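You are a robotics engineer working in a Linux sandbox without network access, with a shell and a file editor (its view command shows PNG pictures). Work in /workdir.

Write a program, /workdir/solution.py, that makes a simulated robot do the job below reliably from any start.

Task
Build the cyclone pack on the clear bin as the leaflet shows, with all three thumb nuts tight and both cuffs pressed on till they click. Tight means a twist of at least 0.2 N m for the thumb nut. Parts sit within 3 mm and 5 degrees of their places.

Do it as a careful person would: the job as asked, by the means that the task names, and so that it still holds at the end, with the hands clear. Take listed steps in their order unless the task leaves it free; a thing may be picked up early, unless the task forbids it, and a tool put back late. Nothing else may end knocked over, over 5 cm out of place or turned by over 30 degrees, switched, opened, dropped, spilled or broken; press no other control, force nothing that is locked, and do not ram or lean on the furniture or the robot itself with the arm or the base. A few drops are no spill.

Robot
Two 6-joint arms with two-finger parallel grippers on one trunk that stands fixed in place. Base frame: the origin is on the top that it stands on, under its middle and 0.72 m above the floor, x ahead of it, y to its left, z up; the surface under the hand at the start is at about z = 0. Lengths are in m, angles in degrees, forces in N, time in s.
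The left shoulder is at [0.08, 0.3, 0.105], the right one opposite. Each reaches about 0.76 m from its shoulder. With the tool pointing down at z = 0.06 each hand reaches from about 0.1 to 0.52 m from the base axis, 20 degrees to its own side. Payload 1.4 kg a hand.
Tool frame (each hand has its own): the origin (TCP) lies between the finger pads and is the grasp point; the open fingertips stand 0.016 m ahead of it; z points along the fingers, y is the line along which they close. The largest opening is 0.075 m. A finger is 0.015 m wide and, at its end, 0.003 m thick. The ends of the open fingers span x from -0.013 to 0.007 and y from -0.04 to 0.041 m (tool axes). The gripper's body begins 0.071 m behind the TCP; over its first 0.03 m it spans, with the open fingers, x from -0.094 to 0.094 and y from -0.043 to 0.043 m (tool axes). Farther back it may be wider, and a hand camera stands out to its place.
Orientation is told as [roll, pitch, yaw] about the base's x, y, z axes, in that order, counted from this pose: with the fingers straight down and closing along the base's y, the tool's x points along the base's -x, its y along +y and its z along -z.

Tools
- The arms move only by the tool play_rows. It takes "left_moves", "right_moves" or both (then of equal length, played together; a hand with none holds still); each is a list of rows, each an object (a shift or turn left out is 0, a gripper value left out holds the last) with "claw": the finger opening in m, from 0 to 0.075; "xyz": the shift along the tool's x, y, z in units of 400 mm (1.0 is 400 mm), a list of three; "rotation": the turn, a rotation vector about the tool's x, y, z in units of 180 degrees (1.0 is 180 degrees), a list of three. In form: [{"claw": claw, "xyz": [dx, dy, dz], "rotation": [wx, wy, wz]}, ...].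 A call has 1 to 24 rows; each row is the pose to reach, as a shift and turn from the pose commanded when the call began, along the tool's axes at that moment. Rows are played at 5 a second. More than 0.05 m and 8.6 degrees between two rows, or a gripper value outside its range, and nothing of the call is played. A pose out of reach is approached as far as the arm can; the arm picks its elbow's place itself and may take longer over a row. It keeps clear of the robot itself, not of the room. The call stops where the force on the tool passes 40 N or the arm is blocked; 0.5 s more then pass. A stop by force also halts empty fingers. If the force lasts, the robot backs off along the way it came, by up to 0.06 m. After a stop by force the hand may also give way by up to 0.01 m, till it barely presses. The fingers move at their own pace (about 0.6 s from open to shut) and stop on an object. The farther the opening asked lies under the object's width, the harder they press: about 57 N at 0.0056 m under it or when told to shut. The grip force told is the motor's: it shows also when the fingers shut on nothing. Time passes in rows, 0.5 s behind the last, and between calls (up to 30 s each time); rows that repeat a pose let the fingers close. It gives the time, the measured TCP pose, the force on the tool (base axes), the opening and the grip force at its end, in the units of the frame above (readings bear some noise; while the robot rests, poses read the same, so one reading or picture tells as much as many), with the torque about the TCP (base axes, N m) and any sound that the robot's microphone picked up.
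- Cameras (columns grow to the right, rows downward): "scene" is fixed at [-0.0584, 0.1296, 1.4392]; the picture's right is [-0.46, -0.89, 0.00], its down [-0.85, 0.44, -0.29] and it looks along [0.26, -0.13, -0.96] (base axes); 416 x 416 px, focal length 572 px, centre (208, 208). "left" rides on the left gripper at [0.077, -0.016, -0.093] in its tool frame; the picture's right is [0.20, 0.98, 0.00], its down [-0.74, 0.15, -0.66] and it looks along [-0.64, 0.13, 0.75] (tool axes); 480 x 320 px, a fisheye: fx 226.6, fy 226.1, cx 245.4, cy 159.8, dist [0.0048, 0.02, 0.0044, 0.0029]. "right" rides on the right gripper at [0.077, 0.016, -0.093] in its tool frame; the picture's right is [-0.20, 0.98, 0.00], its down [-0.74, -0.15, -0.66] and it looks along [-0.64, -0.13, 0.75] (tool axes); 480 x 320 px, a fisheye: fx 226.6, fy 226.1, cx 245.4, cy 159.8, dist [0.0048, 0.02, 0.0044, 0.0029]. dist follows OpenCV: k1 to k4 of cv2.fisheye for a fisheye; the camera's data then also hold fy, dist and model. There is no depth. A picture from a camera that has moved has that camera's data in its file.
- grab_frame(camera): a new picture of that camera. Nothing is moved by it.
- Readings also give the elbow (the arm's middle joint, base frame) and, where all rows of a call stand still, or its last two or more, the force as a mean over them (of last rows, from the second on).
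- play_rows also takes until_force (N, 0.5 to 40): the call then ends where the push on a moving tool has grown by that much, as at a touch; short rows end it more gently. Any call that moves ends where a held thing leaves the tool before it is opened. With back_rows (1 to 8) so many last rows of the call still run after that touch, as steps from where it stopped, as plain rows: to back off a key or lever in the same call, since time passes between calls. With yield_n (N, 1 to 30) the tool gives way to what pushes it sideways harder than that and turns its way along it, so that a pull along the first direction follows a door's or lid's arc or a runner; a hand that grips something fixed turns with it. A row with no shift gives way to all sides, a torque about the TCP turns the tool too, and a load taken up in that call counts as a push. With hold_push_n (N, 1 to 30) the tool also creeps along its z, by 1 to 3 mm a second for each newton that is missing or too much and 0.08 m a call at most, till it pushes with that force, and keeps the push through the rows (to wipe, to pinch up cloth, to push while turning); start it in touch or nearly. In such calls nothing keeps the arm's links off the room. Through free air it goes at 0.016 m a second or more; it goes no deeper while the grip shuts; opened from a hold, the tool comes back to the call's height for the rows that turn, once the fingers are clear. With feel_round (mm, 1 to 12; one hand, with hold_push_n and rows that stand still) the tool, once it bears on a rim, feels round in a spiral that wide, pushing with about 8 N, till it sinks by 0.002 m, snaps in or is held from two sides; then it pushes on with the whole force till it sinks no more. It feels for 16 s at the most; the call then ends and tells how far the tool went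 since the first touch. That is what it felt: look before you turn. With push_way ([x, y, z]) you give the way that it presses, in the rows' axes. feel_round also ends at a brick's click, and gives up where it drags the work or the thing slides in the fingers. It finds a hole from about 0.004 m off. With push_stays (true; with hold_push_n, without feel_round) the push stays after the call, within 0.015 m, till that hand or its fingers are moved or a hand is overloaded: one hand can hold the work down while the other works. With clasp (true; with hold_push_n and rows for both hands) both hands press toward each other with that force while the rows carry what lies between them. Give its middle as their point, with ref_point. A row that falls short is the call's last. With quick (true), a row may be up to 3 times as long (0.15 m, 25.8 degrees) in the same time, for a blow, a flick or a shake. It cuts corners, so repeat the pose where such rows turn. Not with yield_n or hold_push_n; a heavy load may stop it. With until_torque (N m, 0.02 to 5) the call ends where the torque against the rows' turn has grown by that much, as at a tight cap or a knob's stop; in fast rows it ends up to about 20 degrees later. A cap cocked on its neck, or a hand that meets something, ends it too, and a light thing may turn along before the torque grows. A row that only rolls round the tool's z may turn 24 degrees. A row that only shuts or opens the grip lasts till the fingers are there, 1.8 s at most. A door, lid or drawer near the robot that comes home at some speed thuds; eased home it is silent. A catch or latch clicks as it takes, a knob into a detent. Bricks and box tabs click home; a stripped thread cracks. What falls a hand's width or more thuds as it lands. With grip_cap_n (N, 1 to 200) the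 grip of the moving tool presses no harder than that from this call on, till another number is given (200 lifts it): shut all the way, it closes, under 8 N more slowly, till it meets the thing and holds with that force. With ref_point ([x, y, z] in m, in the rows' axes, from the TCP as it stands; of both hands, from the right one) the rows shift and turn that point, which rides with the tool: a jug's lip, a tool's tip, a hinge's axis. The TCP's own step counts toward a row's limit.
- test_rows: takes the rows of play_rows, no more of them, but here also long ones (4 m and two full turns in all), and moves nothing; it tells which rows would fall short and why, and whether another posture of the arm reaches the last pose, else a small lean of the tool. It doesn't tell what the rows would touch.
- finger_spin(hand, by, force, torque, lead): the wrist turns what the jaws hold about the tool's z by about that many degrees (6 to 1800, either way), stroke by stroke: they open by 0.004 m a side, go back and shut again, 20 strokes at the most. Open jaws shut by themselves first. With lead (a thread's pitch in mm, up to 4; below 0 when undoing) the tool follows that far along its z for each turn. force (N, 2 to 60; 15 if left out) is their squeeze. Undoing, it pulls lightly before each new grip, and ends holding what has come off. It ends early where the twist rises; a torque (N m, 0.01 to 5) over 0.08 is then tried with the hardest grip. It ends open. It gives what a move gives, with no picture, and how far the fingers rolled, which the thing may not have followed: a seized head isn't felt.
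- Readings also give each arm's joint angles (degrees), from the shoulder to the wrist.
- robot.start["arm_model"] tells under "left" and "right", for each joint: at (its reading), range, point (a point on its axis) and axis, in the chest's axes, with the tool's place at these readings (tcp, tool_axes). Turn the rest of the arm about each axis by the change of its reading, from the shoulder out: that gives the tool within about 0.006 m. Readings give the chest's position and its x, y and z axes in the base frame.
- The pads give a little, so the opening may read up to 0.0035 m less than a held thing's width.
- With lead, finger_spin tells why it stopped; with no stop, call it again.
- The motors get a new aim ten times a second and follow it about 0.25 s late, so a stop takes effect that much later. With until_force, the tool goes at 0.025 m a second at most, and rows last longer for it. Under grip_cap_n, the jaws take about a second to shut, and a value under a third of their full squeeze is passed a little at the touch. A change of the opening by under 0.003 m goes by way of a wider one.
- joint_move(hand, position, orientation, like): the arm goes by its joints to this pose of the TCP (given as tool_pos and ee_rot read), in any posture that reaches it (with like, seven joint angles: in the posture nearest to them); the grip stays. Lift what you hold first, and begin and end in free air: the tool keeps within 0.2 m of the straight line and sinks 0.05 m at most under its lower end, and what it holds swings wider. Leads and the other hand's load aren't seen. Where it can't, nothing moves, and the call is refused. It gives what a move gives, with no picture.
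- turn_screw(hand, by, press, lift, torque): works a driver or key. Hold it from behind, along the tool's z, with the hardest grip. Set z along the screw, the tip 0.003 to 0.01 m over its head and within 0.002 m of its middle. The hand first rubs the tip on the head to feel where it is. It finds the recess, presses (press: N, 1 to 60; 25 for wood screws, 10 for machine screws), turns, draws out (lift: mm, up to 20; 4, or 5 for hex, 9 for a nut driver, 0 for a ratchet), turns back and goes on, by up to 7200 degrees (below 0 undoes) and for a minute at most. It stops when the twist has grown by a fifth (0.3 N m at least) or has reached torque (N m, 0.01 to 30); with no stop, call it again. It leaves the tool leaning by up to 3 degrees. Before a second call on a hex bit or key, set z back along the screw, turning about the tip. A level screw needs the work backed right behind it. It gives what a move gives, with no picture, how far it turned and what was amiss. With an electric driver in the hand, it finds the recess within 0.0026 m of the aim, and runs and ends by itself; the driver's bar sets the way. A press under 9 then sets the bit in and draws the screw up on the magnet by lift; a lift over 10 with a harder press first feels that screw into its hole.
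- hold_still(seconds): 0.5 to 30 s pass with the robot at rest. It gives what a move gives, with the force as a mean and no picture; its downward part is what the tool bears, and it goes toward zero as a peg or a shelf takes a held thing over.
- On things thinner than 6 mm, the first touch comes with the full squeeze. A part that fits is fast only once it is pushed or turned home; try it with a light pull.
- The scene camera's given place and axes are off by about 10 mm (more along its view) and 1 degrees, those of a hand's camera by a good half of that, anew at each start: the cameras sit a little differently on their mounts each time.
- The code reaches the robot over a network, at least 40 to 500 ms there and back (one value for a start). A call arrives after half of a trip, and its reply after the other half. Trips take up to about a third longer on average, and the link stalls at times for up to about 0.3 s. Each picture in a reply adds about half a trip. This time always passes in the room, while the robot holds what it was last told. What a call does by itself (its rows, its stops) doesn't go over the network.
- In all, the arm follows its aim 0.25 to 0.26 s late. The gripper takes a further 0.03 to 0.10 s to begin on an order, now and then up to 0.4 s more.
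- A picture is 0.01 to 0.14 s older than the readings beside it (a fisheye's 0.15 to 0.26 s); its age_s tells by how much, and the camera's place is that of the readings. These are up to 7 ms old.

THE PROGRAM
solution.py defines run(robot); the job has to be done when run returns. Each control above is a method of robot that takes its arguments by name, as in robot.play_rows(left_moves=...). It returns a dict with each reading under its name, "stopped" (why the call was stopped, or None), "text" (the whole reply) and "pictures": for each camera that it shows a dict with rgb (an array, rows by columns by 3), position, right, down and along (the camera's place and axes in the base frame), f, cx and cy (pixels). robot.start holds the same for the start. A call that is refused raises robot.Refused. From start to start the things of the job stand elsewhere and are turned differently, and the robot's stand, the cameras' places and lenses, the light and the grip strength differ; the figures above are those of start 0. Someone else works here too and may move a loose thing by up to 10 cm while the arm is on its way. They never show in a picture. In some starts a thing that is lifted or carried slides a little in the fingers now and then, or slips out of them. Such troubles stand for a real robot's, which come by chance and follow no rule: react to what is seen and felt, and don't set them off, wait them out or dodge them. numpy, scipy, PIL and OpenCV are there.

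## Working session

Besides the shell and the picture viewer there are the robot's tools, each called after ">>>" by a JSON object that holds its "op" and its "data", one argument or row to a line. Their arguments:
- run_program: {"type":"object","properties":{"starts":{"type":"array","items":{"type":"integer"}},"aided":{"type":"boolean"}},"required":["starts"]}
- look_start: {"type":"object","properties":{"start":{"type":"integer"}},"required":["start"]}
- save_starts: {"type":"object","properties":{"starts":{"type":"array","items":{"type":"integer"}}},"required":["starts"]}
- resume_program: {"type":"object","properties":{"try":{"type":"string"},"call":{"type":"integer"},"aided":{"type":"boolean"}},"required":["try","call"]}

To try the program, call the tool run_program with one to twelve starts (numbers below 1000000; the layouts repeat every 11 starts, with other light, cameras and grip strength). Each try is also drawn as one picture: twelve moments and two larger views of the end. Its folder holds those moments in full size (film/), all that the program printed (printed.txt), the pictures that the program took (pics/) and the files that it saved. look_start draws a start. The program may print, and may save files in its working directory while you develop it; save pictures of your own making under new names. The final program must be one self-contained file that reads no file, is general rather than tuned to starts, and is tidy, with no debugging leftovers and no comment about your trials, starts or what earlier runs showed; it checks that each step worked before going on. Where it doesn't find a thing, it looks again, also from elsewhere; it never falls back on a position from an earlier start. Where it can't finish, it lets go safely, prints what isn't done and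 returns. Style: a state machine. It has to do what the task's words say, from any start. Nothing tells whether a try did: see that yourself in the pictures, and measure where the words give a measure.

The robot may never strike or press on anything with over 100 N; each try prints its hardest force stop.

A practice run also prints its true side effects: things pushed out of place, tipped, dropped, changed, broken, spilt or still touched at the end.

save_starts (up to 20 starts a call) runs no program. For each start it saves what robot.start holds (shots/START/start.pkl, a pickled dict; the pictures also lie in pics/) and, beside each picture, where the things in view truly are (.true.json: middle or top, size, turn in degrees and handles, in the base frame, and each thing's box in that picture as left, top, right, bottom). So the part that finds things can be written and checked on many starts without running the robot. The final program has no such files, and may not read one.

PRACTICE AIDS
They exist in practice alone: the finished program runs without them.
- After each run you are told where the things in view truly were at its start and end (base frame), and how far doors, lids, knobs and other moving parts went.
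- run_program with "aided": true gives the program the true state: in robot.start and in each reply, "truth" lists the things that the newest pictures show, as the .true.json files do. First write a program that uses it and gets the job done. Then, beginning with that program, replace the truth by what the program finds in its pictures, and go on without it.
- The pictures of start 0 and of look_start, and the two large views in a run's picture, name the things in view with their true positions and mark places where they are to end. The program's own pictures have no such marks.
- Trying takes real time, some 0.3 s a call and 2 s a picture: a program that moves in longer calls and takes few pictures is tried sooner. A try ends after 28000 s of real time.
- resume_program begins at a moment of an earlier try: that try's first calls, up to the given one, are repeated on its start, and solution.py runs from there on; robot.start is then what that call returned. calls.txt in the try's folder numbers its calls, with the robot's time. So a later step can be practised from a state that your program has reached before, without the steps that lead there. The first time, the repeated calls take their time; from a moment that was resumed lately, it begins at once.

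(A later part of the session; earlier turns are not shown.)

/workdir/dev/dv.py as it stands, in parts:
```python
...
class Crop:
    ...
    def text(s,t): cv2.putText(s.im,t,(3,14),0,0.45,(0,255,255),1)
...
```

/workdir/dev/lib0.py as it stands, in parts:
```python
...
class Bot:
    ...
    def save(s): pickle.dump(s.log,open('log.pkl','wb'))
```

>>> {"op": "run_program", "data": {
  "starts": [70,71,72,73,74,75,76,77,78,79,80,81],
  "aided": false
}}

```text
start 70: the program ran to its end; ended at 2336 s after 1322 calls; force stops 0; side effects: none; picture: runs/030_start70/film.png
truly, at the start (base frame, m): red dust tube middle [0.21, 0.024, 0.039], turned -12.0 degrees; mesh shroud middle [0.37, 0.128, 0.026], turned -69.0 degrees; black cone carrier middle [0.278, 0.324, 0.022], turned 1.0 degrees; purple cone middle [0.069, -0.087, 0.022], turned 117.0 degrees; purple cone middle [0.17, -0.278, 0.022], turned 25.0 degrees; purple cone middle [0.246, 0.1, 0.022], turned 137.0 degrees; purple cone middle [0.143, -0.07, 0.022], turned 92.0 degrees; purple cone middle [0.041, -0.159, 0.022], turned -43.0 degrees; orange gasket middle [0.465, 0.263, 0.008], turned -3.0 degrees; grey vortex plate middle [0.398, -0.246, 0.018], turned -89.0 degrees; white pleated filter middle [0.265, 0.21, 0.016], turned -138.0 degrees; blue foam sleeve middle [0.4, -0.128, 0.016], turned -168.0 degrees; purple filter lid middle [0.631, -0.265, 0.03], turned 179.0 degrees; thumb nut middle [0.495, 0.055, 0.008], turned 126.0 degrees; thumb nut middle [0.526, -0.108, 0.008], turned -15.0 degrees; thumb nut middle [0.276, -0.052, 0.008], turned -178.0 degrees
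truly, at the end (base frame, m): black cone carrier middle [0.382, 0.0, 0.125], turned -90.0 degrees; orange gasket middle [0.381, 0.0, 0.131], turned -89.0 degrees; grey vortex plate middle [0.381, 0.0, 0.133], turned -90.0 degrees; purple filter lid middle [0.382, 0.001, 0.161], turned -90.0 degrees; thumb nut middle [0.335, 0.061, 0.144], turned 57.0 degrees; thumb nut middle [0.335, -0.061, 0.144], turned -21.0 degrees; thumb nut middle [0.44, 0.0, 0.144], turned 8.0 degrees; yellow outlet cuff middle [0.37, 0.001, 0.195], turned -148.0 degrees; green inlet cuff middle [0.289, 0.0, 0.08], turned -120.0 degrees; grey battery cover middle [0.258, -0.457, 0.011], turned -90.0 degrees; white side brush middle [0.353, -0.467, 0.007], turned -90.0 degrees; blue battery pack middle [0.245, -0.567, 0.017], turned -90.0 degrees; orange t-shirt middle [0.115, 0.534, 0.026]; orange drive module middle [0.345, -0.572, 0.03], turned -90.0 degrees; purple main brush middle [0.43, -0.502, 0.02], turned -90.0 degrees; folded grey t-shirt middle [0.395, 0.569, 0.031], turned -89.0 degrees
Setback: the red dust tube is not where it was.
Done: red dust tube.
Done: green inlet cuff.
Done: mesh shroud.
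Done: black cone carrier.
Done: purple cone.
Done: purple cone.
Done: purple cone.
Setback: the purple cone is not where it was.
Done: purple cone.
Done: purple cone.
Setback: the purple cone needs a new grip.
Done: purple cone.
Done: orange gasket.
Done: grey vortex plate.
Done: white pleated filter.
Done: blue foam sleeve.
Done: purple filter lid.
The nut took a twist of 0.46 N m.
Done: thumb nut.
The nut took a twist of 0.47 N m.
Done: thumb nut.
Setback: the thumb nut needs a new grip.
The nut took a twist of 0.49 N m.
Done: thumb nut.
The nut took a twist of 0.63 N m.
The nut took a twist of 0.51 N m.
Done: yellow outlet cuff.
The cyclone pack is built.

start 71: the program ran to its end; ended at 2004 s after 1145 calls; force stops 0; side effects: none; picture: runs/030_start71/film.png
truly, at the start (base frame, m): red dust tube middle [0.212, 0.108, 0.039], turned 66.0 degrees; mesh shroud middle [0.333, 0.15, 0.026], turned -91.0 degrees; black cone carrier middle [0.26, 0.296, 0.022], turned -58.0 degrees; purple cone middle [0.276, 0.041, 0.022], turned 177.0 degrees; purple cone middle [0.081, -0.055, 0.022], turned -167.0 degrees; purple cone middle [0.114, -0.104, 0.022], turned -161.0 degrees; purple cone middle [0.489, 0.013, 0.022], turned 10.0 degrees; purple cone middle [0.342, -0.341, 0.022], turned 120.0 degrees; purple cone middle [0.487, -0.107, 0.022], turned -117.0 degrees; orange gasket middle [0.462, 0.213, 0.008], turned -86.0 degrees; grey vortex plate middle [0.382, -0.235, 0.018], turned -94.0 degrees; white pleated filter middle [0.396, -0.119, 0.016], turned -94.0 degrees; blue foam sleeve middle [0.212, -0.055, 0.016], turned -127.0 degrees; purple filter lid middle [0.598, -0.256, 0.03], turned -165.0 degrees; thumb nut middle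 [0.517, -0.054, 0.008], turned 103.0 degrees; thumb nut middle [0.33, -0.12, 0.008], turned -120.0 degrees
truly, at the end (base frame, m): mesh shroud middle [0.369, 0.0, 0.066], turned -119.0 degrees; black cone carrier middle [0.365, -0.01, 0.125], turned 150.0 degrees; purple cone middle [0.338, -0.019, 0.101], turned -103.0 degrees; orange gasket middle [0.381, 0.0, 0.131], turned -90.0 degrees; grey vortex plate middle [0.381, 0.0, 0.133], turned -90.0 degrees; purple filter lid middle [0.381, 0.001, 0.161], turned -90.0 degrees; thumb nut middle [0.335, -0.061, 0.144], turned 36.0 degrees; thumb nut middle [0.44, 0.0, 0.144], turned -152.0 degrees; thumb nut middle [0.335, 0.061, 0.144], turned -51.0 degrees; yellow outlet cuff middle [0.37, 0.001, 0.195], turned 79.0 degrees; green inlet cuff middle [0.289, 0.0, 0.08], turned -178.0 degrees; grey battery cover middle [0.258, -0.457, 0.011], turned -90.0 degrees; white side brush middle [0.353, -0.467, 0.007], turned -90.0 degrees; orange t-shirt middle [0.115, 0.534, 0.026]; blue battery pack middle [0.245, -0.567, 0.017], turned -90.0 degrees; orange drive module middle [0.345, -0.572, 0.03], turned -90.0 degrees
Done: red dust tube.
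Done: green inlet cuff.
Done: mesh shroud.
Done: black cone carrier.
Done: purple cone.
Done: purple cone.
Done: purple cone.
Done: purple cone.
Done: purple cone.
Done: purple cone.
Done: orange gasket.
Done: grey vortex plate.
Done: white pleated filter.
Done: blue foam sleeve.
Done: purple filter lid.
The nut took a twist of 0.48 N m.
Done: thumb nut.
The nut took a twist of 0.58 N m.
Done: thumb nut.
Setback: the thumb nut needs a new grip.
The nut took a twist of 0.57 N m.
Done: thumb nut.
The nut took a twist of 0.48 N m.
The nut took a twist of 0.48 N m.
Done: yellow outlet cuff.
The cyclone pack is built.

start 72: the program ran to its end; ended at 2180 s after 1236 calls; force stops 0; side effects: none; picture: runs/030_start72/film.png
truly, at the start (base frame, m): red dust tube middle [0.272, 0.125, 0.039], turned -179.0 degrees; mesh shroud middle [0.441, 0.103, 0.026], turned 28.0 degrees; black cone carrier middle [0.213, 0.271, 0.022], turned 98.0 degrees; purple cone middle [0.185, 0.076, 0.022], turned 14.0 degrees; purple cone middle [0.238, 0.067, 0.022], turned -53.0 degrees; purple cone middle [0.22, -0.052, 0.022], turned -159.0 degrees; purple cone middle [0.227, 0.011, 0.022], turned -126.0 degrees; purple cone middle [0.218, -0.305, 0.022], turned 176.0 degrees; purple cone middle [0.107, -0.152, 0.022], turned 47.0 degrees; orange gasket middle [0.463, 0.246, 0.008], turned -100.0 degrees; grey vortex plate middle [0.398, -0.235, 0.018], turned -99.0 degrees; white pleated filter middle [0.48, -0.11, 0.016], turned -93.0 degrees; blue foam sleeve middle [0.506, -0.025, 0.016], turned -151.0 degrees; purple filter lid middle [0.587, -0.247, 0.03], turned -163.0 degrees; thumb nut middle [0.523, 0.07, 0.008], turned 79.0 degrees; thumb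 nut middle [0.511, 0.118, 0.008], turned -88.0 degrees
truly, at the end (base frame, m): red dust tube middle [0.37, 0.0, 0.053], turned 164.0 degrees; mesh shroud middle [0.371, -0.001, 0.066], turned 72.0 degrees; black cone carrier middle [0.365, 0.01, 0.125], turned 30.0 degrees; purple cone middle [0.371, -0.037, 0.101], turned -19.0 degrees; purple cone middle [0.338, 0.019, 0.101], turned -145.0 degrees; purple cone middle [0.338, -0.018, 0.101], turned -94.0 degrees; orange gasket middle [0.382, 0.0, 0.131], turned -90.0 degrees; grey vortex plate middle [0.381, 0.0, 0.133], turned -89.0 degrees; purple filter lid middle [0.365, -0.01, 0.161], turned 150.0 degrees; thumb nut middle [0.335, -0.061, 0.144], turned -174.0 degrees; thumb nut middle [0.44, 0.0, 0.144], turned 40.0 degrees; thumb nut middle [0.335, 0.061, 0.144], turned -121.0 degrees; yellow outlet cuff middle [0.37, 0.0, 0.195], turned -113.0 degrees; green inlet cuff middle [0.289, 0.0, 0.08], turned -173.0 degrees; grey battery cover middle [0.258, -0.457, 0.011], turned -90.0 degrees; white side brush middle [0.353, -0.467, 0.007], turned -90.0 degrees
Done: red dust tube.
Done: green inlet cuff.
Done: mesh shroud.
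Done: black cone carrier.
Done: purple cone.
Done: purple cone.
Done: purple cone.
Done: purple cone.
Done: purple cone.
Setback: the thumb nut is not where it was.
Done: purple cone.
The orange gasket sticks 21 mm above its seat.
Done: orange gasket.
Done: grey vortex plate.
Done: white pleated filter.
Done: blue foam sleeve.
Done: purple filter lid.
The nut took a twist of 0.47 N m.
Done: thumb nut.
The nut took a twist of 0.56 N m.
Done: thumb nut.
The nut took a twist of 0.48 N m.
Done: thumb nut.
The nut took a twist of 0.57 N m.
The nut took a twist of 0.52 N m.
Done: yellow outlet cuff.
The cyclone pack is built.

start 73: the program ran to its end; ended at 2044 s after 1153 calls; force stops 0; side effects: none; picture: runs/030_start73/film.png
truly, at the start (base frame, m): red dust tube middle [0.332, 0.13, 0.039], turned 93.0 degrees; mesh shroud middle [0.471, -0.123, 0.026], turned -9.0 degrees; black cone carrier middle [0.26, 0.253, 0.022], turned -174.0 degrees; purple cone middle [0.139, 0.028, 0.022], turned -161.0 degrees; purple cone middle [0.172, 0.137, 0.022], turned -143.0 degrees; purple cone middle [0.183, -0.025, 0.022], turned -155.0 degrees; purple cone middle [0.497, -0.048, 0.022], turned 169.0 degrees; purple cone middle [0.271, 0.12, 0.022], turned -52.0 degrees; purple cone middle [0.204, -0.18, 0.022], turned 89.0 degrees; orange gasket middle [0.459, 0.294, 0.008], turned -160.0 degrees; grey vortex plate middle [0.416, -0.262, 0.018], turned 95.0 degrees; white pleated filter middle [0.191, -0.263, 0.016], turned 24.0 degrees; blue foam sleeve middle [0.104, -0.046, 0.016], turned 56.0 degrees; purple filter lid middle [0.601, -0.271, 0.03], turned -90.0 degrees; thumb nut middle [0.393, -0.136, 0.008], turned -142.0 degrees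; thumb nut middle [0.493, 0.003, 0.008], turned -130.0 degrees
truly, at the end (base frame, m): mesh shroud middle [0.37, 0.0, 0.066], turned 20.0 degrees; black cone carrier middle [0.364, -0.009, 0.125], turned 150.0 degrees; purple cone middle [0.337, 0.019, 0.101], turned -175.0 degrees; purple cone middle [0.338, -0.018, 0.101], turned 134.0 degrees; orange gasket middle [0.364, -0.01, 0.131], turned 151.0 degrees; grey vortex plate middle [0.364, -0.01, 0.133], turned 150.0 degrees; purple filter lid middle [0.382, 0.0, 0.161], turned -90.0 degrees; thumb nut middle [0.335, -0.061, 0.144], turned -164.0 degrees; thumb nut middle [0.44, 0.0, 0.144], turned -124.0 degrees; thumb nut middle [0.335, 0.061, 0.144], turned 20.0 degrees; yellow outlet cuff middle [0.371, 0.0, 0.195], turned -132.0 degrees; green inlet cuff middle [0.289, 0.0, 0.08], turned -173.0 degrees; grey battery cover middle [0.258, -0.457, 0.011], turned -90.0 degrees; white side brush middle [0.353, -0.467, 0.007], turned -90.0 degrees; blue battery pack middle [0.245, -0.567, 0.017], turned -90.0 degrees; orange t-shirt middle [0.115, 0.534, 0.026]
Done: red dust tube.
Done: green inlet cuff.
Done: mesh shroud.
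Done: black cone carrier.
Done: purple cone.
Done: purple cone.
Done: purple cone.
Done: purple cone.
Done: purple cone.
Done: purple cone.
Done: orange gasket.
Done: grey vortex plate.
Done: white pleated filter.
Done: blue foam sleeve.
Done: purple filter lid.
The nut took a twist of 0.50 N m.
Done: thumb nut.
The nut took a twist of 0.47 N m.
Done: thumb nut.
The nut took a twist of 0.59 N m.
Done: thumb nut.
The nut took a twist of 0.58 N m.
The nut took a twist of 0.68 N m.
Done: yellow outlet cuff.
The cyclone pack is built.

start 74: the program ran to its end; ended at 2118 s after 1135 calls; force stops 0; side effects: none; picture: runs/030_start74/film.png
truly, at the start (base frame, m): red dust tube middle [0.296, 0.146, 0.039], turned 73.0 degrees; mesh shroud middle [0.364, -0.121, 0.026], turned -91.0 degrees; black cone carrier middle [0.27, 0.267, 0.022], turned 171.0 degrees; purple cone middle [0.279, -0.316, 0.022], turned 123.0 degrees; purple cone middle [0.516, 0.095, 0.022], turned 62.0 degrees; purple cone middle [0.447, 0.135, 0.022], turned 82.0 degrees; purple cone middle [0.236, -0.008, 0.022], turned -139.0 degrees; purple cone middle [0.193, -0.114, 0.022], turned 167.0 degrees; purple cone middle [0.514, -0.036, 0.022], turned -61.0 degrees; orange gasket middle [0.46, 0.263, 0.008], turned -90.0 degrees; grey vortex plate middle [0.398, -0.272, 0.018], turned -178.0 degrees; white pleated filter middle [0.115, 0.05, 0.016], turned 45.0 degrees; blue foam sleeve middle [0.443, -0.147, 0.016], turned -83.0 degrees; purple filter lid middle [0.58, -0.255, 0.03], turned 163.0 degrees; thumb nut middle [0.398, 0.109, 0.008], turned -178.0 degrees; thumb nut middle [0.225, 0.084, 0.008], turned 141.0 degrees
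truly, at the end (base frame, m): black cone carrier middle [0.364, 0.01, 0.125], turned 30.0 degrees; orange gasket middle [0.381, 0.0, 0.131], turned -90.0 degrees; grey vortex plate middle [0.381, 0.0, 0.133], turned -90.0 degrees; purple filter lid middle [0.364, -0.01, 0.161], turned 150.0 degrees; thumb nut middle [0.335, 0.061, 0.144], turned 95.0 degrees; thumb nut middle [0.335, -0.061, 0.144], turned 49.0 degrees; thumb nut middle [0.44, 0.0, 0.144], turned 98.0 degrees; yellow outlet cuff middle [0.37, 0.0, 0.195], turned 39.0 degrees; green inlet cuff middle [0.289, 0.0, 0.08], turned -84.0 degrees; grey battery cover middle [0.258, -0.457, 0.011], turned -90.0 degrees; white side brush middle [0.353, -0.467, 0.007], turned -90.0 degrees; blue battery pack middle [0.245, -0.567, 0.017], turned -90.0 degrees; orange t-shirt middle [0.115, 0.534, 0.026]; orange drive module middle [0.345, -0.572, 0.03], turned -90.0 degrees; purple main brush middle [0.43, -0.502, 0.02], turned -90.0 degrees; yellow brush guard middle [0.51, -0.497, 0.014], turned -90.0 degrees
Done: red dust tube.
Done: green inlet cuff.
Done: mesh shroud.
Done: black cone carrier.
Done: purple cone.
Done: purple cone.
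Done: purple cone.
Done: purple cone.
Done: purple cone.
Done: purple cone.
Done: orange gasket.
Done: grey vortex plate.
Done: white pleated filter.
Done: blue foam sleeve.
Done: purple filter lid.
The nut took a twist of 0.47 N m.
Done: thumb nut.
The nut took a twist of 0.51 N m.
Done: thumb nut.
The nut took a twist of 0.49 N m.
Done: thumb nut.
The nut took a twist of 0.51 N m.
The nut took a twist of 0.46 N m.
The yellow outlet cuff sticks 8 mm above its seat.
Done: yellow outlet cuff.
The cyclone pack is built.

start 75: the program ran to its end; ended at 2321 s after 1199 calls; force stops 0; side effects: none; picture: runs/030_start75/film.png
truly, at the start (base frame, m): red dust tube middle [0.113, 0.075, 0.039], turned 95.0 degrees; mesh shroud middle [0.276, 0.152, 0.026], turned 149.0 degrees; black cone carrier middle [0.207, 0.28, 0.022], turned 94.0 degrees; purple cone middle [0.203, 0.146, 0.022], turned -7.0 degrees; purple cone middle [0.228, -0.071, 0.022], turned 174.0 degrees; purple cone middle [0.52, -0.209, 0.022], turned 84.0 degrees; purple cone middle [0.518, -0.261, 0.022], turned -175.0 degrees; purple cone middle [0.188, 0.027, 0.022], turned 10.0 degrees; purple cone middle [0.181, -0.149, 0.022], turned 50.0 degrees; orange gasket middle [0.42, 0.28, 0.008], turned 25.0 degrees; grey vortex plate middle [0.416, -0.245, 0.018], turned -90.0 degrees; white pleated filter middle [0.353, -0.125, 0.016], turned 161.0 degrees; blue foam sleeve middle [0.457, -0.123, 0.016], turned -81.0 degrees; purple filter lid middle [0.637, -0.262, 0.03], turned -110.0 degrees; thumb nut middle [0.248, 0.037, 0.008], turned -127.0 degrees; thumb nut middle [0.486, 0.029, 0.008], turned -9.0 degrees
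truly, at the end (base frame, m): red dust tube middle [0.37, 0.0, 0.053], turned 49.0 degrees; mesh shroud middle [0.369, 0.001, 0.066], turned 133.0 degrees; black cone carrier middle [0.364, -0.01, 0.125], turned 150.0 degrees; purple cone middle [0.338, -0.019, 0.101], turned 128.0 degrees; orange gasket middle [0.364, 0.009, 0.131], turned 30.0 degrees; grey vortex plate middle [0.381, 0.0, 0.133], turned -90.0 degrees; purple filter lid middle [0.381, 0.001, 0.161], turned -90.0 degrees; thumb nut middle [0.44, 0.0, 0.144], turned -152.0 degrees; thumb nut middle [0.335, 0.061, 0.144], turned 1.0 degrees; thumb nut middle [0.335, -0.061, 0.144], turned 108.0 degrees; yellow outlet cuff middle [0.37, 0.001, 0.195], turned 179.0 degrees; green inlet cuff middle [0.289, 0.0, 0.08], turned 141.0 degrees; grey battery cover middle [0.258, -0.457, 0.011], turned -90.0 degrees; white side brush middle [0.353, -0.467, 0.007], turned -90.0 degrees; blue battery pack middle [0.245, -0.567, 0.017], turned -90.0 degrees; orange t-shirt middle [0.115, 0.534, 0.026]
Done: red dust tube.
Setback: the green inlet cuff needs a new grip.
Done: green inlet cuff.
Done: mesh shroud.
Done: black cone carrier.
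Done: purple cone.
Done: purple cone.
Done: purple cone.
Done: purple cone.
Done: purple cone.
Done: purple cone.
Done: orange gasket.
Setback: the grey vortex plate is not where it was.
Done: grey vortex plate.
Done: white pleated filter.
Done: blue foam sleeve.
Done: purple filter lid.
The nut took a twist of 0.56 N m.
Done: thumb nut.
The nut took a twist of 0.49 N m.
Done: thumb nut.
Setback: the thumb nut needs a new grip.
The nut took a twist of 0.46 N m.
Done: thumb nut.
The nut took a twist of 0.48 N m.
The nut took a twist of 0.48 N m.
Done: yellow outlet cuff.
The cyclone pack is built.

start 76: the program ran to its end; ended at 2126 s after 1193 calls; force stops 0; side effects: none; picture: runs/030_start76/film.png
truly, at the start (base frame, m): red dust tube middle [0.474, 0.218, 0.039], turned -118.0 degrees; mesh shroud middle [0.287, 0.142, 0.026], turned 161.0 degrees; black cone carrier middle [0.318, 0.267, 0.022], turned -85.0 degrees; purple cone middle [0.528, -0.05, 0.022], turned -138.0 degrees; purple cone middle [0.17, -0.153, 0.022], turned -22.0 degrees; purple cone middle [0.461, -0.12, 0.022], turned 136.0 degrees; purple cone middle [0.481, -0.344, 0.022], turned -4.0 degrees; purple cone middle [0.395, 0.141, 0.022], turned -92.0 degrees; orange gasket middle [0.479, 0.335, 0.008], turned 0.0 degrees; grey vortex plate middle [0.417, -0.236, 0.018], turned -90.0 degrees; white pleated filter middle [0.182, -0.081, 0.016], turned 99.0 degrees; blue foam sleeve middle [0.178, 0.044, 0.016], turned 118.0 degrees; purple filter lid middle [0.607, -0.243, 0.03], turned 41.0 degrees; thumb nut middle [0.106, 0.051, 0.008], turned 101.0 degrees; thumb nut middle [0.484, 0.053, 0.008], turned 162.0 degrees; thumb nut middle [0.209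, 0.15, 0.008], turned -146.0 degrees
truly, at the end (base frame, m): red dust tube middle [0.37, 0.0, 0.053], turned -149.0 degrees; mesh shroud middle [0.369, 0.0, 0.066], turned 146.0 degrees; black cone carrier middle [0.382, 0.0, 0.125], turned -90.0 degrees; purple cone middle [0.338, 0.019, 0.101], turned 6.0 degrees; purple cone middle [0.338, -0.018, 0.101], turned 41.0 degrees; orange gasket middle [0.381, 0.001, 0.131], turned -90.0 degrees; grey vortex plate middle [0.382, 0.001, 0.133], turned -90.0 degrees; purple filter lid middle [0.365, 0.01, 0.161], turned 30.0 degrees; thumb nut middle [0.335, -0.061, 0.144], turned -11.0 degrees; thumb nut middle [0.335, 0.061, 0.144], turned 91.0 degrees; thumb nut middle [0.44, 0.0, 0.144], turned 102.0 degrees; yellow outlet cuff middle [0.37, 0.0, 0.195], turned 112.0 degrees; green inlet cuff middle [0.289, 0.0, 0.08], turned 113.0 degrees; grey battery cover middle [0.258, -0.457, 0.011], turned -90.0 degrees; white side brush middle [0.353, -0.467, 0.007], turned -90.0 degrees; orange t-shirt middle [0.115, 0.534, 0.026]
Done: red dust tube.
Done: green inlet cuff.
Done: mesh shroud.
Done: black cone carrier.
Done: purple cone.
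Done: purple cone.
Done: purple cone.
Done: purple cone.
Done: purple cone.
Setback: the fingers did not get hold of the purple cone.
Setback: the purple cone needs a new grip.
Done: purple cone.
Done: orange gasket.
Done: grey vortex plate.
Done: white pleated filter.
Done: blue foam sleeve.
Done: purple filter lid.
The nut took a twist of 0.49 N m.
Done: thumb nut.
The nut took a twist of 0.58 N m.
Done: thumb nut.
The nut took a twist of 0.62 N m.
Done: thumb nut.
The nut took a twist of 0.56 N m.
The nut took a twist of 0.57 N m.
Done: yellow outlet cuff.
The cyclone pack is built.

start 77: the program ran to its end; ended at 2251 s after 1263 calls; force stops 1, the hardest at 44 N; side effects: none; picture: runs/030_start77/film.png
truly, at the start (base frame, m): red dust tube middle [0.243, 0.09, 0.039], turned -56.0 degrees; mesh shroud middle [0.147, 0.116, 0.026], turned 93.0 degrees; black cone carrier middle [0.256, 0.241, 0.022], turned -174.0 degrees; purple cone middle [0.373, -0.118, 0.022], turned 17.0 degrees; purple cone middle [0.137, -0.222, 0.022], turned 64.0 degrees; purple cone middle [0.243, -0.34, 0.022], turned 123.0 degrees; purple cone middle [0.189, -0.209, 0.022], turned 9.0 degrees; purple cone middle [0.237, -0.285, 0.022], turned 178.0 degrees; purple cone middle [0.487, -0.354, 0.022], turned -19.0 degrees; orange gasket middle [0.476, 0.255, 0.008], turned -90.0 degrees; grey vortex plate middle [0.416, -0.245, 0.018], turned -90.0 degrees; white pleated filter middle [0.15, -0.078, 0.016], turned 153.0 degrees; blue foam sleeve middle [0.131, 0.013, 0.016], turned 73.0 degrees; purple filter lid middle [0.571, -0.216, 0.03], turned 86.0 degrees; thumb nut middle [0.334, 0.092, 0.008], turned 107.0 degrees; thumb nut middle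 [0.53, -0.003, 0.008], turned -124.0 degrees
truly, at the end (base frame, m): mesh shroud middle [0.37, -0.001, 0.066], turned 63.0 degrees; black cone carrier middle [0.365, -0.009, 0.125], turned 150.0 degrees; purple cone middle [0.338, -0.018, 0.101], turned -134.0 degrees; orange gasket middle [0.382, 0.001, 0.131], turned -90.0 degrees; grey vortex plate middle [0.382, 0.001, 0.133], turned -90.0 degrees; purple filter lid middle [0.365, 0.009, 0.161], turned 30.0 degrees; thumb nut middle [0.44, 0.0, 0.144], turned 135.0 degrees; thumb nut middle [0.335, -0.061, 0.144], turned -174.0 degrees; thumb nut middle [0.335, 0.061, 0.144], turned 82.0 degrees; yellow outlet cuff middle [0.37, -0.001, 0.195], turned 45.0 degrees; green inlet cuff middle [0.289, 0.0, 0.08], turned -10.0 degrees; grey battery cover middle [0.258, -0.457, 0.011], turned -90.0 degrees; white side brush middle [0.353, -0.467, 0.007], turned -90.0 degrees; blue battery pack middle [0.245, -0.567, 0.017], turned -90.0 degrees; orange t-shirt middle [0.115, 0.534, 0.026]; orange drive module middle [0.345, -0.572, 0.03], turned -90.0 degrees
Done: red dust tube.
Done: green inlet cuff.
Done: mesh shroud.
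Done: black cone carrier.
Done: purple cone.
Done: purple cone.
Done: purple cone.
Done: purple cone.
Done: purple cone.
Setback: the purple cone needs a new grip.
Done: purple cone.
Done: orange gasket.
Setback: the grey vortex plate is not where it was.
Done: grey vortex plate.
Done: white pleated filter.
Done: blue foam sleeve.
Done: purple filter lid.
The nut took a twist of 0.55 N m.
Done: thumb nut.
The nut took a twist of 0.47 N m.
Done: thumb nut.
Setback: the thumb nut needs a new grip.
The thumb nut sticks 9 mm above its seat.
The nut took a twist of 0.54 N m.
Done: thumb nut.
The nut took a twist of 0.49 N m.
The nut took a twist of 0.59 N m.
Done: yellow outlet cuff.
The cyclone pack is built.

start 78: the program ran to its end; ended at 2281 s after 1219 calls; force stops 0; side effects: none; picture: runs/030_start78/film.png
truly, at the start (base frame, m): red dust tube middle [0.259, -0.048, 0.039], turned 137.0 degrees; mesh shroud middle [0.196, 0.1, 0.026], turned 84.0 degrees; black cone carrier middle [0.318, 0.277, 0.022], turned -90.0 degrees; purple cone middle [0.33, 0.147, 0.022], turned -44.0 degrees; purple cone middle [0.249, 0.028, 0.022], turned -55.0 degrees; purple cone middle [0.442, -0.149, 0.022], turned 79.0 degrees; purple cone middle [0.508, -0.246, 0.022], turned -80.0 degrees; purple cone middle [0.245, -0.319, 0.022], turned 25.0 degrees; purple cone middle [0.519, -0.199, 0.022], turned -142.0 degrees; orange gasket middle [0.474, 0.263, 0.008], turned -91.0 degrees; grey vortex plate middle [0.379, -0.266, 0.018], turned -88.0 degrees; white pleated filter middle [0.504, 0.052, 0.016], turned 94.0 degrees; blue foam sleeve middle [0.158, -0.005, 0.016], turned -45.0 degrees; purple filter lid middle [0.674, -0.255, 0.03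], turned -38.0 degrees; thumb nut middle [0.098, 0.105, 0.008], turned 71.0 degrees; thumb nut middle [0.268, 0.113, 0.008], turned -50.0 degrees
truly, at the end (base frame, m): black cone carrier middle [0.382, 0.0, 0.125], turned -90.0 degrees; orange gasket middle [0.382, 0.0, 0.131], turned -90.0 degrees; grey vortex plate middle [0.381, 0.0, 0.133], turned -90.0 degrees; purple filter lid middle [0.365, 0.01, 0.161], turned 30.0 degrees; thumb nut middle [0.44, 0.0, 0.144], turned -85.0 degrees; thumb nut middle [0.335, -0.061, 0.144], turned -122.0 degrees; thumb nut middle [0.335, 0.061, 0.144], turned -31.0 degrees; yellow outlet cuff middle [0.371, 0.0, 0.195], turned 132.0 degrees; green inlet cuff middle [0.289, 0.0, 0.08], turned 121.0 degrees; grey battery cover middle [0.258, -0.457, 0.011], turned -90.0 degrees; white side brush middle [0.353, -0.467, 0.007], turned -90.0 degrees; orange t-shirt middle [0.115, 0.534, 0.026]; blue battery pack middle [0.245, -0.567, 0.017], turned -90.0 degrees; orange drive module middle [0.345, -0.572, 0.03], turned -90.0 degrees; purple main brush middle [0.43, -0.502, 0.02], turned -90.0 degrees; folded grey t-shirt middle [0.395, 0.569, 0.031], turned -89.0 degrees
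Done: red dust tube.
Done: green inlet cuff.
Setback: the mesh shroud is not where it was.
The mesh shroud sticks 50 mm above its seat.
The mesh shroud sticks 49 mm above its seat.
The mesh shroud sticks 49 mm above its seat.
The mesh shroud sticks 50 mm above its seat.
The mesh shroud sticks 49 mm above its seat.
Done: mesh shroud.
Done: black cone carrier.
Done: purple cone.
Done: purple cone.
Done: purple cone.
Done: purple cone.
Done: purple cone.
Done: purple cone.
Done: orange gasket.
Done: grey vortex plate.
Done: white pleated filter.
Done: blue foam sleeve.
Done: purple filter lid.
The nut took a twist of 0.52 N m.
Done: thumb nut.
The nut took a twist of 0.55 N m.
Done: thumb nut.
The nut took a twist of 0.47 N m.
Done: thumb nut.
The nut took a twist of 0.49 N m.
The nut took a twist of 0.49 N m.
Done: yellow outlet cuff.
The cyclone pack is built.

start 79: the program ran to its end; ended at 2360 s after 1222 calls; force stops 0; side effects: none; picture: runs/030_start79/film.png
truly, at the start (base frame, m): red dust tube middle [0.22, -0.069, 0.039], turned -139.0 degrees; mesh shroud middle [0.475, 0.122, 0.026], turned 90.0 degrees; black cone carrier middle [0.219, 0.235, 0.022], turned 145.0 degrees; purple cone middle [0.132, -0.254, 0.022], turned 113.0 degrees; purple cone middle [0.237, 0.035, 0.022], turned 166.0 degrees; purple cone middle [0.161, 0.07, 0.022], turned -155.0 degrees; purple cone middle [0.315, -0.253, 0.022], turned 170.0 degrees; purple cone middle [0.144, -0.095, 0.022], turned -68.0 degrees; purple cone middle [0.261, -0.308, 0.022], turned 111.0 degrees; orange gasket middle [0.431, 0.342, 0.008], turned -169.0 degrees; grey vortex plate middle [0.426, -0.277, 0.018], turned -92.0 degrees; white pleated filter middle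 [0.235, -0.244, 0.016], turned 26.0 degrees; blue foam sleeve middle [0.5, -0.046, 0.016], turned -135.0 degrees; purple filter lid middle [0.59, -0.239, 0.03], turned -7.0 degrees; thumb nut middle [0.351, -0.101, 0.008], turned 53.0 degrees; thumb nut middle [0.502, 0.052, 0.008], turned -93.0 degrees
truly, at the end (base frame, m): mesh shroud middle [0.369, 0.0, 0.066], turned 64.0 degrees; black cone carrier middle [0.365, 0.01, 0.125], turned 30.0 degrees; purple cone middle [0.337, 0.018, 0.101], turned 155.0 degrees; purple cone middle [0.337, -0.018, 0.101], turned -158.0 degrees; orange gasket middle [0.365, -0.01, 0.131], turned 150.0 degrees; grey vortex plate middle [0.382, 0.0, 0.133], turned -90.0 degrees; purple filter lid middle [0.365, 0.009, 0.161], turned 30.0 degrees; thumb nut middle [0.335, -0.061, 0.144], turned -47.0 degrees; thumb nut middle [0.44, 0.0, 0.144], turned -135.0 degrees; thumb nut middle [0.335, 0.061, 0.144], turned 121.0 degrees; yellow outlet cuff middle [0.371, 0.0, 0.195], turned 11.0 degrees; green inlet cuff middle [0.289, 0.0, 0.08], turned -159.0 degrees; grey battery cover middle [0.258, -0.457, 0.011], turned -90.0 degrees; white side brush middle [0.353, -0.467, 0.007], turned -90.0 degrees; orange t-shirt middle [0.115, 0.534, 0.026]; blue battery pack middle [0.245, -0.567, 0.017], turned -90.0 degrees
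Done: red dust tube.
Done: green inlet cuff.
Setback: the mesh shroud is not where it was.
Done: mesh shroud.
Done: black cone carrier.
Done: purple cone.
Done: purple cone.
Done: purple cone.
Done: purple cone.
Done: purple cone.
Setback: the purple cone needs a new grip.
Done: purple cone.
Done: orange gasket.
Done: grey vortex plate.
Done: white pleated filter.
Done: blue foam sleeve.
Done: purple filter lid.
The nut took a twist of 0.49 N m.
Done: thumb nut.
The nut took a twist of 0.50 N m.
Done: thumb nut.
Setback: the thumb nut needs a new grip.
The nut took a twist of 0.46 N m.
Done: thumb nut.
The nut took a twist of 0.46 N m.
The nut took a twist of 0.51 N m.
Done: yellow outlet cuff.
The cyclone pack is built.

start 80: the program ran to its end; ended at 2157 s after 1175 calls; force stops 0; side effects: none; picture: runs/030_start80/film.png
truly, at the start (base frame, m): red dust tube middle [0.162, 0.144, 0.039], turned 137.0 degrees; mesh shroud middle [0.128, -0.087, 0.026], turned 125.0 degrees; black cone carrier middle [0.289, 0.282, 0.022], turned -76.0 degrees; purple cone middle [0.192, -0.218, 0.022], turned -130.0 degrees; purple cone middle [0.499, 0.126, 0.022], turned -86.0 degrees; purple cone middle [0.35, 0.147, 0.022], turned 44.0 degrees; purple cone middle [0.359, 0.087, 0.022], turned 16.0 degrees; purple cone middle [0.248, 0.046, 0.022], turned -156.0 degrees; purple cone middle [0.45, 0.123, 0.022], turned -42.0 degrees; orange gasket middle [0.474, 0.253, 0.008], turned -95.0 degrees; grey vortex plate middle [0.435, -0.264, 0.018], turned -90.0 degrees; white pleated filter middle [0.308, -0.273, 0.016], turned -43.0 degrees; blue foam sleeve middle [0.401, -0.139, 0.016], turned -107.0 degrees; purple filter lid middle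 [0.623, -0.277, 0.03], turned -23.0 degrees; thumb nut middle [0.278, 0.115, 0.008], turned 106.0 degrees; thumb nut middle [0.514, -0.032, 0.008], turned -17.0 degrees
truly, at the end (base frame, m): black cone carrier middle [0.381, -0.001, 0.125], turned -90.0 degrees; purple cone middle [0.338, 0.018, 0.101], turned -115.0 degrees; purple cone middle [0.338, -0.02, 0.101], turned 29.0 degrees; orange gasket middle [0.381, -0.001, 0.131], turned -90.0 degrees; grey vortex plate middle [0.381, 0.0, 0.133], turned -90.0 degrees; purple filter lid middle [0.364, 0.01, 0.161], turned 30.0 degrees; thumb nut middle [0.335, 0.061, 0.144], turned 53.0 degrees; thumb nut middle [0.335, -0.061, 0.144], turned -76.0 degrees; thumb nut middle [0.44, 0.0, 0.144], turned 5.0 degrees; yellow outlet cuff middle [0.37, 0.0, 0.195], turned 31.0 degrees; green inlet cuff middle [0.289, 0.0, 0.08], turned 73.0 degrees; grey battery cover middle [0.258, -0.457, 0.011], turned -90.0 degrees; white side brush middle [0.353, -0.467, 0.007], turned -90.0 degrees; orange t-shirt middle [0.115, 0.534, 0.026]; blue battery pack middle [0.245, -0.567, 0.017], turned -90.0 degrees; orange drive module middle [0.345, -0.572, 0.03], turned -90.0 degrees
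Done: red dust tube.
Done: green inlet cuff.
Done: mesh shroud.
Done: black cone carrier.
Done: purple cone.
Done: purple cone.
Done: purple cone.
Done: purple cone.
Done: purple cone.
Done: purple cone.
Done: orange gasket.
Done: grey vortex plate.
Done: white pleated filter.
Done: blue foam sleeve.
Done: purple filter lid.
The nut took a twist of 0.47 N m.
Done: thumb nut.
The nut took a twist of 0.57 N m.
Done: thumb nut.
The nut took a twist of 0.48 N m.
Done: thumb nut.
The nut took a twist of 0.63 N m.
The nut took a twist of 0.55 N m.
Setback: the yellow outlet cuff needs a new grip.
Done: yellow outlet cuff.
The cyclone pack is built.

start 81: the program ran to its end; ended at 2393 s after 1376 calls; force stops 0; side effects: none; picture: runs/030_start81/film.png
truly, at the start (base frame, m): red dust tube middle [0.21, 0.024, 0.039], turned -12.0 degrees; mesh shroud middle [0.37, 0.128, 0.026], turned -69.0 degrees; black cone carrier middle [0.278, 0.324, 0.022], turned 1.0 degrees; purple cone middle [0.111, 0.154, 0.022], turned -33.0 degrees; purple cone middle [0.069, -0.087, 0.022], turned 117.0 degrees; purple cone middle [0.17, -0.278, 0.022], turned 25.0 degrees; purple cone middle [0.246, 0.1, 0.022], turned 137.0 degrees; purple cone middle [0.143, -0.07, 0.022], turned 92.0 degrees; purple cone middle [0.041, -0.159, 0.022], turned -43.0 degrees; orange gasket middle [0.465, 0.263, 0.008], turned -3.0 degrees; grey vortex plate middle [0.398, -0.246, 0.018], turned -89.0 degrees; white pleated filter middle [0.265, 0.21, 0.016], turned -138.0 degrees; blue foam sleeve middle [0.4, -0.128, 0.016], turned -168.0 degrees; purple filter lid middle [0.631, -0.265, 0.03], turned 179.0 degrees; thumb nut middle [0.495, 0.055, 0.008], turned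 126.0 degrees; thumb nut middle [0.526, -0.108, 0.008], turned -15.0 degrees
truly, at the end (base frame, m): red dust tube middle [0.37, 0.0, 0.053], turned 22.0 degrees; mesh shroud middle [0.37, 0.001, 0.066], turned -9.0 degrees; black cone carrier middle [0.381, 0.0, 0.125], turned -90.0 degrees; purple cone middle [0.337, -0.019, 0.101], turned 130.0 degrees; orange gasket middle [0.381, 0.0, 0.131], turned -90.0 degrees; grey vortex plate middle [0.381, 0.0, 0.133], turned -90.0 degrees; purple filter lid middle [0.382, 0.0, 0.161], turned -90.0 degrees; thumb nut middle [0.335, 0.061, 0.144], turned 59.0 degrees; thumb nut middle [0.335, -0.061, 0.144], turned -23.0 degrees; thumb nut middle [0.44, 0.0, 0.144], turned 8.0 degrees; yellow outlet cuff middle [0.371, 0.0, 0.195], turned -147.0 degrees; green inlet cuff middle [0.289, 0.0, 0.08], turned -118.0 degrees; grey battery cover middle [0.258, -0.457, 0.011], turned -90.0 degrees; white side brush middle [0.353, -0.467, 0.007], turned -90.0 degrees; orange t-shirt middle [0.115, 0.534, 0.026]; blue battery pack middle [0.245, -0.567, 0.017], turned -90.0 degrees
Setback: the red dust tube is not where it was.
Done: red dust tube.
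Done: green inlet cuff.
Done: mesh shroud.
Done: black cone carrier.
Done: purple cone.
Done: purple cone.
Done: purple cone.
Setback: the purple cone is not where it was.
Done: purple cone.
Done: purple cone.
Setback: the purple cone needs a new grip.
Done: purple cone.
Done: orange gasket.
Done: grey vortex plate.
Done: white pleated filter.
Done: blue foam sleeve.
Done: purple filter lid.
The nut took a twist of 0.46 N m.
Done: thumb nut.
The thumb nut sticks 9 mm above its seat.
The nut took a twist of 0.46 N m.
Done: thumb nut.
Setback: the thumb nut needs a new grip.
The nut took a twist of 0.58 N m.
Done: thumb nut.
The nut took a twist of 0.59 N m.
The nut took a twist of 0.59 N m.
Done: yellow outlet cuff.
The cyclone pack is built.
```

```bash
cd /workdir; md5sum solution.py; ls runs/030_start77; ls runs/030_start77/film; grep -n -i "stop" runs/030_start77/calls.txt | head -20; sed -n 1,5p runs/030_start77/calls.txt | cut -c1-300
```

```text
c4a35bab26c434f37010a64baada8522  solution.py
calls.txt
film
film.png
pics
printed.txt
solution.py
00_0s.png
01_54s.png
02_100s.png
03_212s.png
04_335s.png
05_519s.png
06_776s.png
07_966s.png
08_1195s.png
09_1559s.png
10_1917s.png
11_2251s.png
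1 0.8 s play_rows
2 1.0 s grab_frame
3 1.9 s joint_move
4 4.8 s play_rows
5 5.6 s play_rows
```

View /workdir/runs/030_start77/film.png

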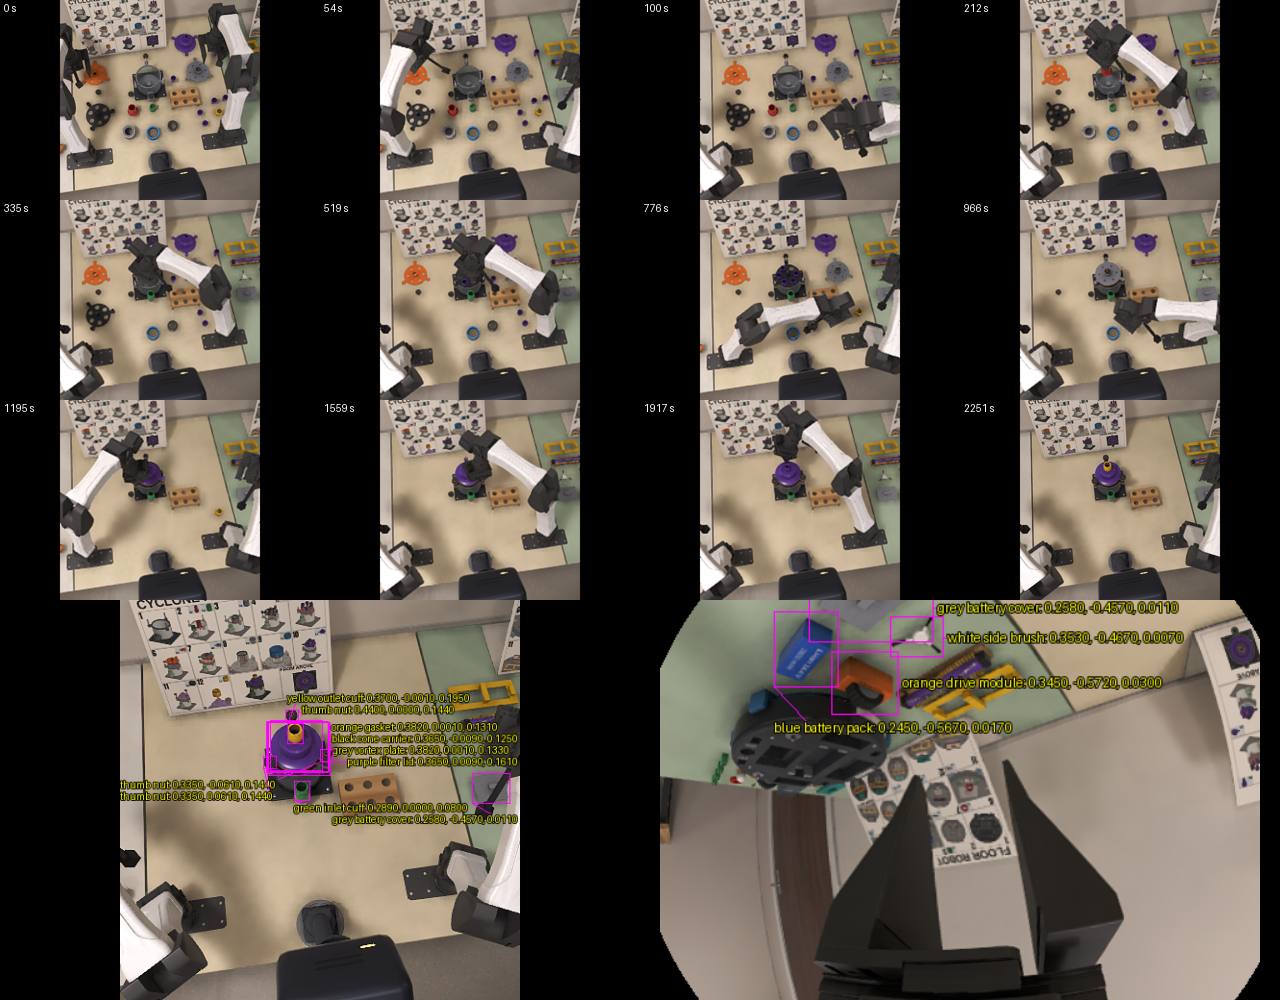

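```bash
cd /workdir; python3 - <<'EOF'
import glob
from PIL import Image, ImageDraw
W=Image.new('RGB',(4*416,3*416))
for k,s in enumerate(range(70,82)):
    f=sorted(glob.glob(f'runs/030_start{s}/film/*.png'))[-1]
    im=Image.open(f).convert('RGB').resize((416,416)); ImageDraw.Draw(im).text((4,4),str(s),fill=(255,0,0))
    W.paste(im,((k%4)*416,(k//4)*416))
W.save('v/final030.png')
EOF
cut -d' ' -f4- runs/030_start77/calls.txt | sort | uniq -c; grep -n joint_move runs/030_start77/calls.txt | tr '\n' ';'; echo; ls runs/030_start77/pics | wc -l; ls runs/030_start77/pics | tail -4; grep -n joint_move runs/030_start71/calls.txt | tr '\n' ';'
```

```text
    149 grab_frame
      6 joint_move
   1035 play_rows
     73 test_rows
3:3 1.9 s joint_move;7:7 6.7 s joint_move;812:812 1385.0 s joint_move;938:938 1675.7 s joint_move;979:979 1757.9 s joint_move;1186:1186 2139.8 s joint_move;
304
915_right.json
915_right.png
919_right.json
919_right.png
3:3 1.7 s joint_move;7:7 6.3 s joint_move;758:758 1233.5 s joint_move;895:895 1529.8 s joint_move;1071:1071 1890.6 s joint_move;
```

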